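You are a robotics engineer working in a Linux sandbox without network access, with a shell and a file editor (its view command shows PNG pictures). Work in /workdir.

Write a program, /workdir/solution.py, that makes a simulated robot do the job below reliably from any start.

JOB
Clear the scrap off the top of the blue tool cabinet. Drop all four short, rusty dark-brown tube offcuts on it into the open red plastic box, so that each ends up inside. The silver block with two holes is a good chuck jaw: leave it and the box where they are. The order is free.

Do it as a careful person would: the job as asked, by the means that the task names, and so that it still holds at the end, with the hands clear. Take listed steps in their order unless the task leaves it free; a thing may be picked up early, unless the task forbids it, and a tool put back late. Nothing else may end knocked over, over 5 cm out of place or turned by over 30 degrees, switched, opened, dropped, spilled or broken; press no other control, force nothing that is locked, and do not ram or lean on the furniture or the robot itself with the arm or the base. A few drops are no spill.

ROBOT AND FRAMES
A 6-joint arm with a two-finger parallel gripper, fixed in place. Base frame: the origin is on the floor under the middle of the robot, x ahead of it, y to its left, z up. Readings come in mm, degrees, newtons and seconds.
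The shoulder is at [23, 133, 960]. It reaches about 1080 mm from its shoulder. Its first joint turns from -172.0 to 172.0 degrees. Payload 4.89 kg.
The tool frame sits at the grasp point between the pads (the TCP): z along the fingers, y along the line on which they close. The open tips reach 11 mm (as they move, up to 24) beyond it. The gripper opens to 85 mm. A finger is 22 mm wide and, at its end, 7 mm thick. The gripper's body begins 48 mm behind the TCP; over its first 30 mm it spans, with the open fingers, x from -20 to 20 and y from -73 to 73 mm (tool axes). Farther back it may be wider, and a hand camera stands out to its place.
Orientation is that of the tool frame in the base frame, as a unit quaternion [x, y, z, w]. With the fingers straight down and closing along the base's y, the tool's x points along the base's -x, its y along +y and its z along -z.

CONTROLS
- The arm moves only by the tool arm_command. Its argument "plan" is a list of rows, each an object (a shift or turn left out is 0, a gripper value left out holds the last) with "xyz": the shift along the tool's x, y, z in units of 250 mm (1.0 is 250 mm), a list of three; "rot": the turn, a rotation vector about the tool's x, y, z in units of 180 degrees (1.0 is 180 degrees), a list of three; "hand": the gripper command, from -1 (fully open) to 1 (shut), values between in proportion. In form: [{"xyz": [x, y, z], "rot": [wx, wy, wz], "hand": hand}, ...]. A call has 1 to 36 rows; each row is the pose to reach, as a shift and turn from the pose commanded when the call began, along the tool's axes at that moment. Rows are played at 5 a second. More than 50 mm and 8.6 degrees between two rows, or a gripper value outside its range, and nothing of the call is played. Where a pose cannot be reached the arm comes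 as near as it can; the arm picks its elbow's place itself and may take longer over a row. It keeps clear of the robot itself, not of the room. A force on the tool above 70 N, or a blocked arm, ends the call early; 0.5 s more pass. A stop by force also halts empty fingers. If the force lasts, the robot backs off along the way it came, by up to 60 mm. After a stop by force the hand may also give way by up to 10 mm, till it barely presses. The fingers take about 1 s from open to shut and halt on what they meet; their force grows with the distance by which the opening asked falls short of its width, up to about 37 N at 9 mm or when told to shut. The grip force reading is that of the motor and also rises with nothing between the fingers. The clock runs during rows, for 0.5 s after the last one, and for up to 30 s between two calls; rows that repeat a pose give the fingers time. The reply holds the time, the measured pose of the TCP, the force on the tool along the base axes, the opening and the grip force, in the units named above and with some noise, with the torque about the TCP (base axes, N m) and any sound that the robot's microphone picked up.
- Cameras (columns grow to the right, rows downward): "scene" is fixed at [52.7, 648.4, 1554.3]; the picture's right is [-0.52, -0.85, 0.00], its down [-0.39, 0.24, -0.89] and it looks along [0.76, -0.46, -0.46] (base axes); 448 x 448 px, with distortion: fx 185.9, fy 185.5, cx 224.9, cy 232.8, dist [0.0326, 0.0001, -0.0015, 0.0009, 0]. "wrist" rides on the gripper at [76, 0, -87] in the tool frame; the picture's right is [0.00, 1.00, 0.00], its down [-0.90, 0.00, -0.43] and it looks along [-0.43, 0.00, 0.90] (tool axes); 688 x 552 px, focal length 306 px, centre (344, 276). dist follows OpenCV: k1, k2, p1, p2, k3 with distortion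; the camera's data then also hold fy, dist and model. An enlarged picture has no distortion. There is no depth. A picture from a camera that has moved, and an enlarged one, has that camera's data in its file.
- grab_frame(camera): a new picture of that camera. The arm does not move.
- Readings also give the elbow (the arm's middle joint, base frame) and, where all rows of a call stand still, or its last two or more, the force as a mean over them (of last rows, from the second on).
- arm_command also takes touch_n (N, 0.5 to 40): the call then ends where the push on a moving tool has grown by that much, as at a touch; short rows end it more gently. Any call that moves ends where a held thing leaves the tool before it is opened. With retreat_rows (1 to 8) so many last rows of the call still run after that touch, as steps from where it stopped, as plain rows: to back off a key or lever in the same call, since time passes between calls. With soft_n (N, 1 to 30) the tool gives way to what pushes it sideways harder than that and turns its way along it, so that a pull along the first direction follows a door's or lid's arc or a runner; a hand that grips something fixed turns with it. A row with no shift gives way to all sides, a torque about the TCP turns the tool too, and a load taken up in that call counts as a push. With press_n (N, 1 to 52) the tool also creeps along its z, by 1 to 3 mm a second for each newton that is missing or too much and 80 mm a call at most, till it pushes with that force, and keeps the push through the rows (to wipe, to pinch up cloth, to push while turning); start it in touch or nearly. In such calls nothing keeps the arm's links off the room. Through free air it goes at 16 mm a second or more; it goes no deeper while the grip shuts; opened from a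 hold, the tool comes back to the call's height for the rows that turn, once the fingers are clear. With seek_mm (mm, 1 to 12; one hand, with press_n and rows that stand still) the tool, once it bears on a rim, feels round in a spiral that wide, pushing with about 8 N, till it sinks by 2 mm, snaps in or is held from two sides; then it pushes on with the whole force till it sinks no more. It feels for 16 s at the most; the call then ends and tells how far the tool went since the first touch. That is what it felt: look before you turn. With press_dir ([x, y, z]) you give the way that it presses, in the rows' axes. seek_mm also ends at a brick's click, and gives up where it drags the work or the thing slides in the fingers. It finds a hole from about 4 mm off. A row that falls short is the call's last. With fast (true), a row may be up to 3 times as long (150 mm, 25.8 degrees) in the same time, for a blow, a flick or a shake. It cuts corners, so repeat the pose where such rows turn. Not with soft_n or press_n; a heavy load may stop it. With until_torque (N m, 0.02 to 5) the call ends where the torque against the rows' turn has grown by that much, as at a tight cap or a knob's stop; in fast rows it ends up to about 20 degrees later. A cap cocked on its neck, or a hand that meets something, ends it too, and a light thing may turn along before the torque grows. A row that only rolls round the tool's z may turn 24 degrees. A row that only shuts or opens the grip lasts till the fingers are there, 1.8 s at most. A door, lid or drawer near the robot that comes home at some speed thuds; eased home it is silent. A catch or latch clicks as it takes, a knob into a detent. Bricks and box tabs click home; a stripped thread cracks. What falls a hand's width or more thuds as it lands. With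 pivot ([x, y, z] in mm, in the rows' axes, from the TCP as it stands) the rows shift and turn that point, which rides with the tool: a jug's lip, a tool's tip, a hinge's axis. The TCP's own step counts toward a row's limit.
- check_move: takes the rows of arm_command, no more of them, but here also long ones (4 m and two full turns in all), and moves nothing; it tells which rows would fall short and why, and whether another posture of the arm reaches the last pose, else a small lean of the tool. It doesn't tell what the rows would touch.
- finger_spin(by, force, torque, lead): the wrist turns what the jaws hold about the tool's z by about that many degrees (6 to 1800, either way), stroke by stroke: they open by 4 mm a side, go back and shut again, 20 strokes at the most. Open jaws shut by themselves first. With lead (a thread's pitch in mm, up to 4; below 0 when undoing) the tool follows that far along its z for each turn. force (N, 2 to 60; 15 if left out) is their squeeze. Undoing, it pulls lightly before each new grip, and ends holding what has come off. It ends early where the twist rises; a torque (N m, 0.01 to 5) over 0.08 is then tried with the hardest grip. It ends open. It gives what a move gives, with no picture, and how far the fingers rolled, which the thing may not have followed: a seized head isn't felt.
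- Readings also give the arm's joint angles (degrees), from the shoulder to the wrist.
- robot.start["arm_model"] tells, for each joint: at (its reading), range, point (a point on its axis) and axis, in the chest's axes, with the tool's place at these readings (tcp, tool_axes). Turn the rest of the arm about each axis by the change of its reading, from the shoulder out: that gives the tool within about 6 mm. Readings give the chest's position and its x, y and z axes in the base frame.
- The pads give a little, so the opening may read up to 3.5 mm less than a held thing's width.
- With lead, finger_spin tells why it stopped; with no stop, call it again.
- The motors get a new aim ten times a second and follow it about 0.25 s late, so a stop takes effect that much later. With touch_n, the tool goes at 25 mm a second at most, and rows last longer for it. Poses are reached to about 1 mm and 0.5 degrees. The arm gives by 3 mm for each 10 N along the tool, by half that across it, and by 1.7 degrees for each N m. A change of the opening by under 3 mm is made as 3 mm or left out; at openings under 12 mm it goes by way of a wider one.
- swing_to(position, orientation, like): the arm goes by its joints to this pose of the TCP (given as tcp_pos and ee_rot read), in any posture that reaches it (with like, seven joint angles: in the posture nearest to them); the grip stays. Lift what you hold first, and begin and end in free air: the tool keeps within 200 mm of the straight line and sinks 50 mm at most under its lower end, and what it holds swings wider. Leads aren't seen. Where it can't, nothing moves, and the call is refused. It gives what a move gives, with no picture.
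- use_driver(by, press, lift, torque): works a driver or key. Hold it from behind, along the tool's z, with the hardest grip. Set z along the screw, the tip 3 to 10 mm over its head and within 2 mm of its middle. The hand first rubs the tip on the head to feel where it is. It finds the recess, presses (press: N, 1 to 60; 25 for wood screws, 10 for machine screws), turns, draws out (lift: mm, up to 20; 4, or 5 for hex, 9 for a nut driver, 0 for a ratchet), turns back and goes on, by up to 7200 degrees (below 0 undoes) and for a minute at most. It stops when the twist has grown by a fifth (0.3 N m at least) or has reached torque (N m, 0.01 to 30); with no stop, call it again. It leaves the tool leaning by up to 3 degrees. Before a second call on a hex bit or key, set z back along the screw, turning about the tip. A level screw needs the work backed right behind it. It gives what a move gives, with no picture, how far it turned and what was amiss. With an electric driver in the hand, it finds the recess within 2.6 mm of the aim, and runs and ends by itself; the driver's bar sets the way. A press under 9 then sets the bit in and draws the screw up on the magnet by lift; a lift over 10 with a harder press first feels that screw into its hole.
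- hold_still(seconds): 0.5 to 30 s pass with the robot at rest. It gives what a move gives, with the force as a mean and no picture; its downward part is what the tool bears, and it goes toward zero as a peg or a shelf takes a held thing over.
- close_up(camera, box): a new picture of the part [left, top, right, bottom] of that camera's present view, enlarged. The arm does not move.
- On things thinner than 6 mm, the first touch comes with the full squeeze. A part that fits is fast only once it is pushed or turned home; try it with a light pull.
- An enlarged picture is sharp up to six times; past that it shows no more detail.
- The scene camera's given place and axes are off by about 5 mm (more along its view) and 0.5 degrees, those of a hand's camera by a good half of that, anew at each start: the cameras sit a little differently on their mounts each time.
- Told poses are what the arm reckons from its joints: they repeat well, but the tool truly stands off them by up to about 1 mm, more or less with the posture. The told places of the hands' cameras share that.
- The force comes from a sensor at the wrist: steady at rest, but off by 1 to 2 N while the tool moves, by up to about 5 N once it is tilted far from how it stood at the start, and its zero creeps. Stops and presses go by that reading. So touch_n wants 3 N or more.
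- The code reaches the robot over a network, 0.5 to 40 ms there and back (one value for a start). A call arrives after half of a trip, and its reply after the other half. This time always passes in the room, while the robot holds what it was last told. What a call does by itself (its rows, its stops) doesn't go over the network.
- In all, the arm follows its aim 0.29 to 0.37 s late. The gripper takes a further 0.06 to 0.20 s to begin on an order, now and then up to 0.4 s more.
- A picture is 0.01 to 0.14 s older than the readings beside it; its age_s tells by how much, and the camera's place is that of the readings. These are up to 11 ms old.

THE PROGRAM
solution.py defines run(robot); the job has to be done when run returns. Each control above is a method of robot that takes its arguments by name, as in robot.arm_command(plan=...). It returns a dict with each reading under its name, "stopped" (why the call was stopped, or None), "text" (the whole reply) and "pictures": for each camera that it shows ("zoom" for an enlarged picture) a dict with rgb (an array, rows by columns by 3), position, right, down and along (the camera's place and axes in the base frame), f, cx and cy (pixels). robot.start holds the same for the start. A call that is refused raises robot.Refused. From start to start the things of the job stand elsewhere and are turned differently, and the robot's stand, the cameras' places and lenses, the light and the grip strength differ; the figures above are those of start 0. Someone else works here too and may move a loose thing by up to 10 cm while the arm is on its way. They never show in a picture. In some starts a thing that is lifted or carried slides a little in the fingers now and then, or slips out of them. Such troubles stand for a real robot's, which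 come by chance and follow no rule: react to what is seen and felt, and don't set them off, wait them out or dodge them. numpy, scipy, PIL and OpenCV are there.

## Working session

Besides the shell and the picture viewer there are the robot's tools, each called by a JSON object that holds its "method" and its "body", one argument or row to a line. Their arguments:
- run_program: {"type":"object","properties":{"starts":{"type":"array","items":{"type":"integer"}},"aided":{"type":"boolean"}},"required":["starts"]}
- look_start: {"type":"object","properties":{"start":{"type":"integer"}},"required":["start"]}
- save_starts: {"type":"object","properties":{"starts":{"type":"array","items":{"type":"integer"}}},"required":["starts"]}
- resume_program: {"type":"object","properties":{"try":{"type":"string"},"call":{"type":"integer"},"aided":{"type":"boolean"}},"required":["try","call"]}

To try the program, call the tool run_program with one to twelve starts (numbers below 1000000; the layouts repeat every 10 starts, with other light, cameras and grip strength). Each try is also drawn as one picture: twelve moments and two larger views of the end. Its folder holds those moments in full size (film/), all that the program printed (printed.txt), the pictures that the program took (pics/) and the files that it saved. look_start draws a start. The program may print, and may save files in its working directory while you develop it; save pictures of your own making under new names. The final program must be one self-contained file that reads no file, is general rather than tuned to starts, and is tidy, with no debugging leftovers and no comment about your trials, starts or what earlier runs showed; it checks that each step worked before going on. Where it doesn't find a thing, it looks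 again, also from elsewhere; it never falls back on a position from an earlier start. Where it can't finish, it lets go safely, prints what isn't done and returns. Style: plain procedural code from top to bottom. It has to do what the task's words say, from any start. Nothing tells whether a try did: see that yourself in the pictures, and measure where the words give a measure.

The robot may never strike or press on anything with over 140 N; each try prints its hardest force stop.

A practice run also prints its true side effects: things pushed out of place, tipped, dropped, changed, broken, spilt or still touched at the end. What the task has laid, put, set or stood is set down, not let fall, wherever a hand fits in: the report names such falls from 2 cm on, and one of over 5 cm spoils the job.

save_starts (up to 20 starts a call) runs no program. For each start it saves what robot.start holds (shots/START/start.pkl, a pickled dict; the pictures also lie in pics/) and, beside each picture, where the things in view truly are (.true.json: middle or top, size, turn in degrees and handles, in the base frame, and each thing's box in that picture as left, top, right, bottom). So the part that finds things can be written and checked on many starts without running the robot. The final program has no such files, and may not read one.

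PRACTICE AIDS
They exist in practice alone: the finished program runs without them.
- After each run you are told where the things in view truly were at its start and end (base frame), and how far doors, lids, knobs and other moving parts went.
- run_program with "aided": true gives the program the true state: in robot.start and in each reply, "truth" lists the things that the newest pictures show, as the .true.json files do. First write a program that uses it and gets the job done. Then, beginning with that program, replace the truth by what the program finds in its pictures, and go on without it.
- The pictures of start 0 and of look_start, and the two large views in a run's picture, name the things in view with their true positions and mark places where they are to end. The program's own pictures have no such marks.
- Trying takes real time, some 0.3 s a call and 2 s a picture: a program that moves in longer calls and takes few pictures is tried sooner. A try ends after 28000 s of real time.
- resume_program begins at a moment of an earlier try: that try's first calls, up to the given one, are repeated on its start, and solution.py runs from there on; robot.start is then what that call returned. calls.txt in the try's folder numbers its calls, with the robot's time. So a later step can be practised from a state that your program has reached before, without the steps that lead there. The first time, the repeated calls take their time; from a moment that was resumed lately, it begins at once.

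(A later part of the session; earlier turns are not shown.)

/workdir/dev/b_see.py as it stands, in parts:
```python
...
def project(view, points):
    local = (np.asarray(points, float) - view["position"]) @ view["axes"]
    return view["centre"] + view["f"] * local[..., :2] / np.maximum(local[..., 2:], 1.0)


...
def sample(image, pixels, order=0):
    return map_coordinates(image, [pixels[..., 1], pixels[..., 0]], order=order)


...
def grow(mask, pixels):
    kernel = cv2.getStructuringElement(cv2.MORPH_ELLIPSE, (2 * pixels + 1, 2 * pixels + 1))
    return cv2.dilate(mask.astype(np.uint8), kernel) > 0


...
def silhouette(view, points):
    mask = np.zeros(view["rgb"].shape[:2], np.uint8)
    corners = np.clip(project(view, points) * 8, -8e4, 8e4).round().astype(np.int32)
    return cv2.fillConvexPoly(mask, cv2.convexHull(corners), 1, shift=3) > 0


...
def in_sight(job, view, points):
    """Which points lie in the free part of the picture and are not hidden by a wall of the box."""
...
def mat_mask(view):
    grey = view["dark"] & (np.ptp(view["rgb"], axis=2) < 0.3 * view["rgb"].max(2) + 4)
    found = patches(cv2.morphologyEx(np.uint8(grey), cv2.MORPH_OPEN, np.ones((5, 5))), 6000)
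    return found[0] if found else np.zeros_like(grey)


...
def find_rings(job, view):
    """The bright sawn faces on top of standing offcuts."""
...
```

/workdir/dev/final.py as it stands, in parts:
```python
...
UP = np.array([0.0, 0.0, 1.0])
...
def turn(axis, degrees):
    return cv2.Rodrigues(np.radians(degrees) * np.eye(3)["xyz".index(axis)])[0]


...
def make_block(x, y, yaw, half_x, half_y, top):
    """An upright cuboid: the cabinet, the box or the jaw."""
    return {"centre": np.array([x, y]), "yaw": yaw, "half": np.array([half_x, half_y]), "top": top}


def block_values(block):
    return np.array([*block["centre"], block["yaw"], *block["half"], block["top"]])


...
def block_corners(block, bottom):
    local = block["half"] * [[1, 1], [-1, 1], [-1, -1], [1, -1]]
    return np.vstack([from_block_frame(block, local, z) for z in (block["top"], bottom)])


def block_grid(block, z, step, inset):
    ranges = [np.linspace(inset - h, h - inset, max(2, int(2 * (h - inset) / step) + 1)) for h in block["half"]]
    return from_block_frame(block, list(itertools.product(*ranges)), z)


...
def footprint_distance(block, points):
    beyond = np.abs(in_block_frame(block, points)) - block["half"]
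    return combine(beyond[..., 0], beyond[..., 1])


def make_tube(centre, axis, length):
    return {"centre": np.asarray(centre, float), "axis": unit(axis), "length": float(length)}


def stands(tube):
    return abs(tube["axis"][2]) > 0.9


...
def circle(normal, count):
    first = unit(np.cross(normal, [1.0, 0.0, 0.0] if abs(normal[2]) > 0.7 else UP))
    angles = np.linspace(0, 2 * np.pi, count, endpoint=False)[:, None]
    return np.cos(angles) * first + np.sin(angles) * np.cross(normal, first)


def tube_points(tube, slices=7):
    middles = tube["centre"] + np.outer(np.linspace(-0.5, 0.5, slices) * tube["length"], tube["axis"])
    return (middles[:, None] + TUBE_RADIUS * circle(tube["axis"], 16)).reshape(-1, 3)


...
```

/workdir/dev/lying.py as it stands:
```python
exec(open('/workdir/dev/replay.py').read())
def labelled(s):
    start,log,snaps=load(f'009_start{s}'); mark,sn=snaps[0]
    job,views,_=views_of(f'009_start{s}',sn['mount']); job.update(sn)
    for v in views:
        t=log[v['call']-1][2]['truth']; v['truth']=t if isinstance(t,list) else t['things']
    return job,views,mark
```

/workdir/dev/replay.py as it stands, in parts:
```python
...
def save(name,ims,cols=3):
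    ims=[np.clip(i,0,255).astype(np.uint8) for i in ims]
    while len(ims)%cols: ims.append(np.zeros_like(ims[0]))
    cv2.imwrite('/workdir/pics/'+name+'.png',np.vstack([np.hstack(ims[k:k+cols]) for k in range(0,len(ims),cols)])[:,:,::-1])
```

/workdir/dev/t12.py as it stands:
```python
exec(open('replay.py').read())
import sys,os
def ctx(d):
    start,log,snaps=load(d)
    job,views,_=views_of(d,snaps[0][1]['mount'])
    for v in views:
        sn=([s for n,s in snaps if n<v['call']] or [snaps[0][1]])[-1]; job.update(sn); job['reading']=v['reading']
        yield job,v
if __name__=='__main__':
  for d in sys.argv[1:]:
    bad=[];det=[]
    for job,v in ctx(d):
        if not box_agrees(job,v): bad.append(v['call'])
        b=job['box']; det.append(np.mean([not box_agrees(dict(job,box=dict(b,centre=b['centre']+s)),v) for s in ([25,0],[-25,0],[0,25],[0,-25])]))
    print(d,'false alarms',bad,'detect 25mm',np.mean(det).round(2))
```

View /workdir/pics/a.png

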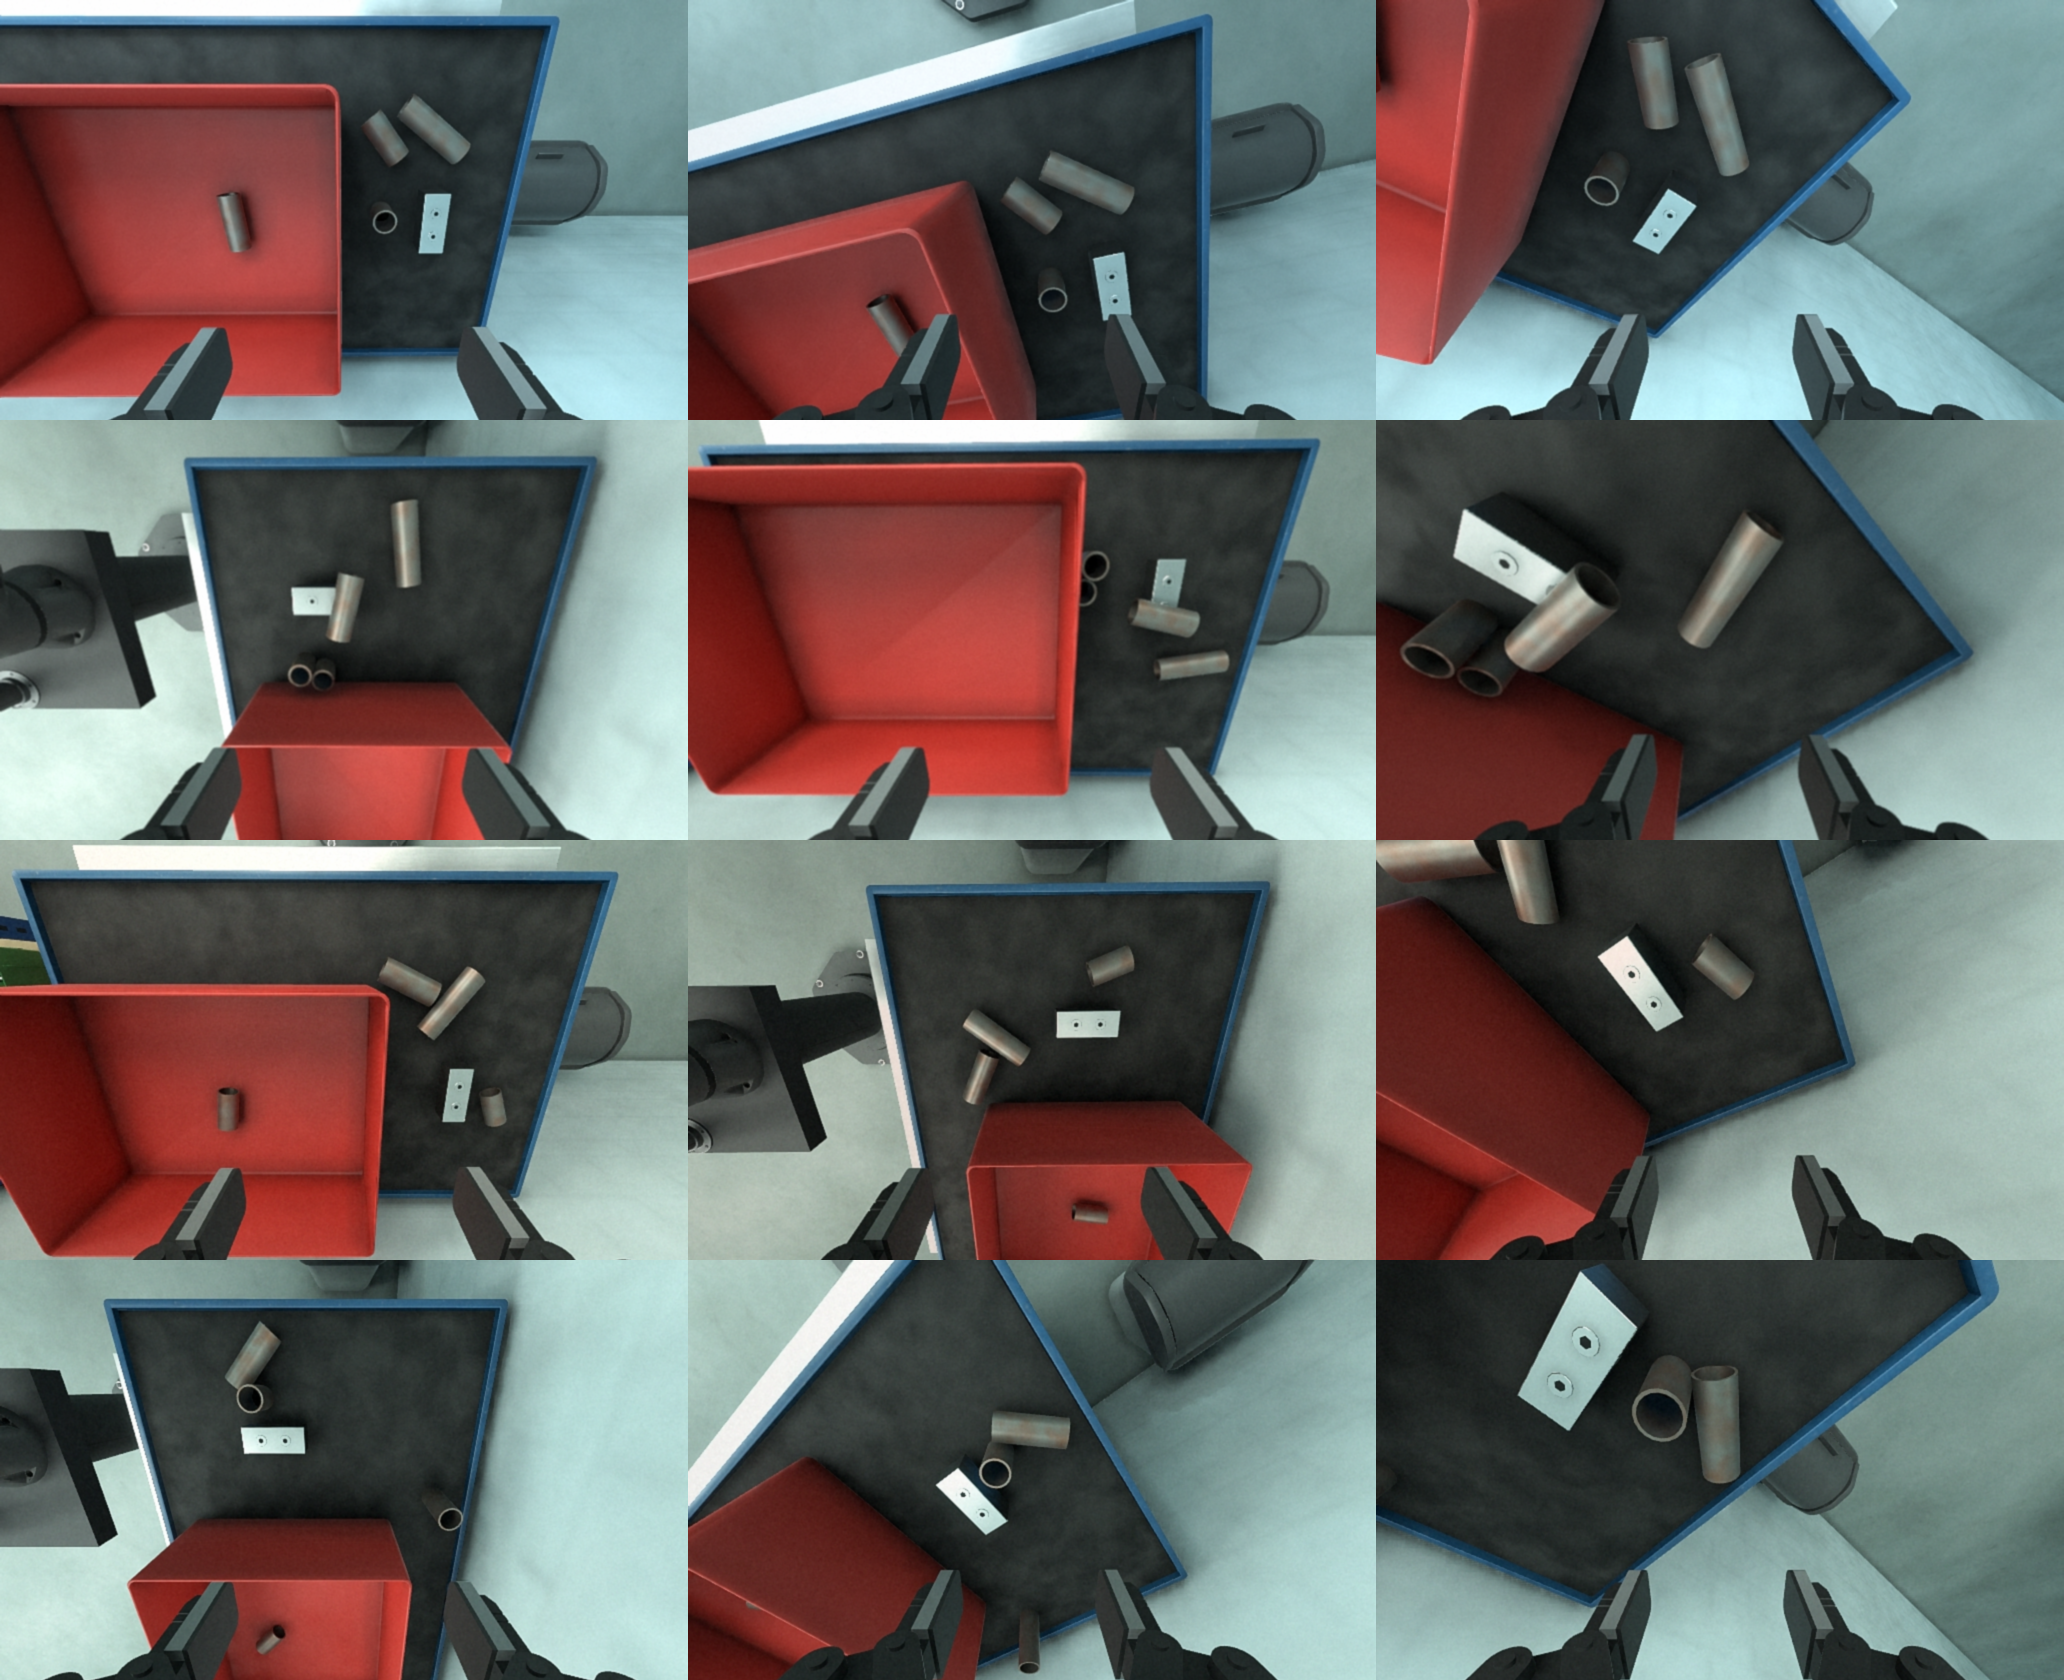

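```bash
cd /workdir/dev; cat >> lying.py <<'E'
def true_tubes(v):
    out=[]
    for t in v['truth']:
        if 'offcut' in t['name'] and t['centre'][2]>900:
            ax=UP if t['tilt']<30 or t['tilt']>150 else turn('z',t['yaw']+90)[:,0]
            out.append(make_tube(t['centre'],ax,t['size'][2]))
    return out
E
python3 - <<'E'
exec(open('lying.py').read())
np.set_printoptions(precision=2)
ims=[]
for s in (20,21,22,24,25,26,27,28):
    job,views,mark=labelled(s); T=[];J=[];M=[];B=[];F=[]
    for v in views:
        m=mat_mask(v)
        if m.sum()<5000: continue
        L=np.log(v['rgb']+8); c=np.median(L[m],0); D=L-c
        feat=np.dstack([D[...,0]-D[...,2],D[...,0]-D[...,1],D[...,1]])
        M.append(feat[m&~grow(~m,3)][::20])
        for t in true_tubes(v):
            if not stands(t) and in_sight(job,v,tube_points(t)).all():
                sil=silhouette(v,tube_points(t)); (T if footprint_distance(job['box'],t['centre'])>0 else B).append(feat[sil&~grow(~sil,3)])
        for t in v['truth']:
            if 'jaw' in t['name'] and s!=24:
                P=block_corners(make_block(*t['centre'][:2],t['yaw'],36,13,1000),1000)
                if in_sight(job,v,P).all(): J.append(feat[silhouette(v,P)])
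        P=block_grid(job['box'],964,10,10); P=P[in_sight(job,v,P)]
        if len(P): F.append(np.stack([sample(feat[...,k],project(v,P)) for k in range(3)],1))
    for n,X in (('tube',T),('inbox',B),('jaw',J),('mat',M),('floor',F)):
        if X: X=np.vstack(X); print(s,n.ljust(5),'r-b',np.quantile(X[:,0],[.03,.2,.5,.8,.97]),'r-g',np.quantile(X[:,1],[.03,.2,.5,.8,.97]),'g',np.quantile(X[:,2],[.03,.2,.5,.8,.97]))
E
```

```text
20 tube  r-b [0.02 0.08 0.15 0.24 0.33] r-g [-0.02  0.04  0.1   0.17  0.27] g [-0.09  0.35  0.71  0.87  1.04]
20 inbox r-b [0.08 0.16 0.24 0.42 0.76] r-g [0.04 0.11 0.18 0.35 0.67] g [-0.24  0.16  0.56  0.85  1.09]
20 jaw   r-b [-0.12 -0.09 -0.06 -0.04 -0.01] r-g [-0.1  -0.07 -0.05 -0.03 -0.  ] g [1.02 1.18 1.26 1.33 1.4 ]
20 mat   r-b [-0.06 -0.02 -0.    0.02  0.12] r-g [-0.05 -0.02 -0.    0.02  0.08] g [-0.73 -0.22  0.01  0.16  0.35]
20 floor r-b [0.74 0.91 1.04 1.15 1.28] r-g [0.72 0.87 0.98 1.07 1.19] g [-0.51 -0.1   0.07  0.23  0.37]
21 inbox r-b [0.14 0.24 0.32 0.5  0.87] r-g [0.09 0.17 0.25 0.42 0.78] g [-0.64  0.09  0.5   0.74  0.94]
21 jaw   r-b [-0.14 -0.12 -0.09 -0.06 -0.03] r-g [-0.12 -0.1  -0.07 -0.04 -0.01] g [0.96 1.11 1.19 1.31 1.38]
21 mat   r-b [-0.06 -0.02  0.    0.02  0.07] r-g [-0.05 -0.02  0.    0.02  0.06] g [-0.56 -0.16  0.01  0.13  0.29]
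21 floor r-b [0.76 0.94 1.08 1.19 1.29] r-g [0.73 0.89 1.01 1.1  1.18] g [-0.51 -0.16  0.04  0.16  0.33]
22 tube  r-b [0.02 0.07 0.13 0.2  0.3 ] r-g [-0.01  0.03  0.08  0.13  0.19] g [-0.07  0.51  0.75  0.87  0.99]
22 inbox r-b [0.14 0.19 0.27 0.47 0.76] r-g [0.09 0.14 0.21 0.4  0.68] g [-0.85  0.28  0.69  1.06  1.32]
22 jaw   r-b [-0.12 -0.08 -0.06 -0.02  0.05] r-g [-0.1  -0.07 -0.05 -0.01  0.08] g [0.76 1.13 1.25 1.41 1.51]
22 mat   r-b [-0.06 -0.02  0.    0.02  0.07] r-g [-0.05 -0.02  0.    0.02  0.06] g [-0.54 -0.16  0.    0.14  0.34]
22 floor r-b [0.77 0.9  1.01 1.13 1.28] r-g [0.74 0.86 0.96 1.06 1.17] g [-0.41  0.01  0.26  0.48  0.78]
24 tube  r-b [0.04 0.08 0.13 0.19 0.25] r-g [0.   0.04 0.08 0.12 0.18] g [0.04 0.63 0.83 1.04 1.22]
24 mat   r-b [-0.04 -0.02  0.    0.02  0.09] r-g [-0.04 -0.02  0.    0.02  0.07] g [-0.72 -0.17  0.    0.13  0.3 ]
24 floor r-b [0.83 0.91 1.02 1.15 1.29] r-g [0.79 0.87 0.96 1.08 1.18] g [-0.38  0.08  0.26  0.52  0.78]
25 tube  r-b [0.01 0.06 0.12 0.19 0.34] r-g [-0.02  0.03  0.07  0.13  0.27] g [-0.28  0.41  0.7   0.95  1.21]
25 inbox r-b [0.16 0.24 0.35 0.55 0.93] r-g [0.12 0.18 0.27 0.47 0.84] g [-0.99 -0.01  0.4   0.64  0.94]
25 jaw   r-b [-0.14 -0.11 -0.07 -0.04  0.03] r-g [-0.12 -0.09 -0.05 -0.02  0.06] g [0.98 1.11 1.31 1.46 1.59]
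25 mat   r-b [-0.06 -0.02  0.    0.03  0.08] r-g [-0.06 -0.02  0.    0.03  0.06] g [-0.68 -0.2   0.01  0.17  0.34]
25 floor r-b [0.74 0.92 1.07 1.18 1.31] r-g [0.72 0.88 1.   1.1  1.2 ] g [-0.59 -0.18  0.04  0.15  0.35]
26 inbox r-b [0.09 0.15 0.22 0.38 0.65] r-g [0.05 0.1  0.16 0.31 0.58] g [-0.33  0.16  0.53  0.78  0.98]
26 jaw   r-b [-0.12 -0.09 -0.07  0.02  0.12] r-g [-0.1  -0.08 -0.06  0.03  0.12] g [0.88 1.09 1.17 1.31 1.4 ]
26 mat   r-b [-0.06 -0.02 -0.    0.03  0.07] r-g [-0.05 -0.02 -0.    0.02  0.06] g [-0.72 -0.18  0.01  0.17  0.32]
26 floor r-b [0.76 0.92 1.07 1.18 1.27] r-g [0.73 0.88 1.01 1.1  1.17] g [-0.54 -0.18  0.03  0.18  0.35]
27 inbox r-b [0.13 0.2  0.29 0.49 0.94] r-g [0.09 0.15 0.23 0.42 0.84] g [-0.91 -0.14  0.4   0.6   0.77]
27 jaw   r-b [-0.13 -0.12 -0.1  -0.06 -0.02] r-g [-0.11 -0.1  -0.08 -0.05 -0.01] g [0.82 1.06 1.11 1.22 1.32]
27 mat   r-b [-0.05 -0.02 -0.    0.02  0.06] r-g [-0.04 -0.02 -0.    0.02  0.05] g [-0.55 -0.15  0.01  0.14  0.27]
27 floor r-b [0.79 0.94 1.08 1.18 1.27] r-g [0.76 0.9  1.01 1.1  1.17] g [-0.55 -0.16 -0.01  0.09  0.25]
28 tube  r-b [0.01 0.08 0.12 0.18 0.26] r-g [-0.02  0.04  0.08  0.12  0.17] g [0.1  0.59 0.79 1.06 1.26]
28 inbox r-b [0.1  0.19 0.29 0.43 0.68] r-g [0.06 0.14 0.23 0.36 0.58] g [-0.62  0.36  0.65  0.88  1.06]
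28 jaw   r-b [-0.1  -0.09 -0.07 -0.05 -0.02] r-g [-0.08 -0.07 -0.06 -0.04 -0.01] g [1.   1.18 1.26 1.31 1.44]
28 mat   r-b [-0.05 -0.02  0.    0.01  0.06] r-g [-0.04 -0.01  0.    0.01  0.05] g [-0.69 -0.19  0.01  0.14  0.28]
28 floor r-b [0.73 0.91 1.02 1.15 1.28] r-g [0.7  0.86 0.97 1.07 1.18] g [-0.5  -0.13  0.19  0.39  0.5 ]
```

```bash
cd /workdir/dev; python3 - <<'E'
__name__='x'
exec(open('t12.py').read()); exec(open('lying.py').read())
ims=[]
for d,ks in (('008_start4',[93]),('008_start6',[65,81]),('008_start8',[42])):
    for job,v in ctx(d):
        if v['call'] in ks:
            box,bottom=job['box'],job['cabinet']['top']
            core = silhouette(v, block_corners(dict(box, half=box["half"] - 12, top=box["top"] - 10), bottom + 10))
            shell = silhouette(v, block_corners(dict(box, half=box["half"] + 8, top=box["top"] + 8), bottom - 4))
            im=v['rgb'].copy(); im[v['red']&~shell]=(0,255,0); im[core&v['free']&~(v['rgb'][...,0]>1.1*v['rgb'][...,1])]=(255,255,0); ims.append(im)
n=0
for job,v in ctx('008_start1'):
    for g in find_rings(job,v):
        if np.linalg.norm(g['point'][:2]-[598,-385])<30:
            print(v['call'],g['point'],g['trust'])
            if n==0:
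                im=v['rgb'].copy(); cv2.circle(im,tuple(map(int,g['pixel'])),25,(0,255,0),1); ims.append(im); n=1
job,views,mark=labelled(22); v=[v for v in views if v['call']>mark][5]
im=v['rgb'].copy(); c=job['cabinet']; print(block_values(c))
for z,o,col in ((0,0,(255,255,0)),(10,0,(255,0,0)),(15,0,(0,255,0)),(10,10,(255,0,255))):
    for x in range(560,900,12):
        p=project(v,[x,c['centre'][1]+c['half'].max()+o+1,960+z]); cv2.circle(im,tuple(map(int,p)),0,col,-1)
    for y in range(0,180,8):
        p=project(v,[c['centre'][0]+c['half'].min()+o+1,y,960+z]); cv2.circle(im,tuple(map(int,p)),0,col,-1)
ims.append(cv2.resize(im[200:384,150:379],(688,552),interpolation=cv2.INTER_NEAREST))
save('a',ims)
E
```

```text
45 [ 598.4 -383.1 1046.4] 0.2555137602880658
77 [ 597.6 -393.7 1033.9] 0.2555137602880658
[ 659.1 -148.5   -0.1  217.8  327.1  964. ]
```

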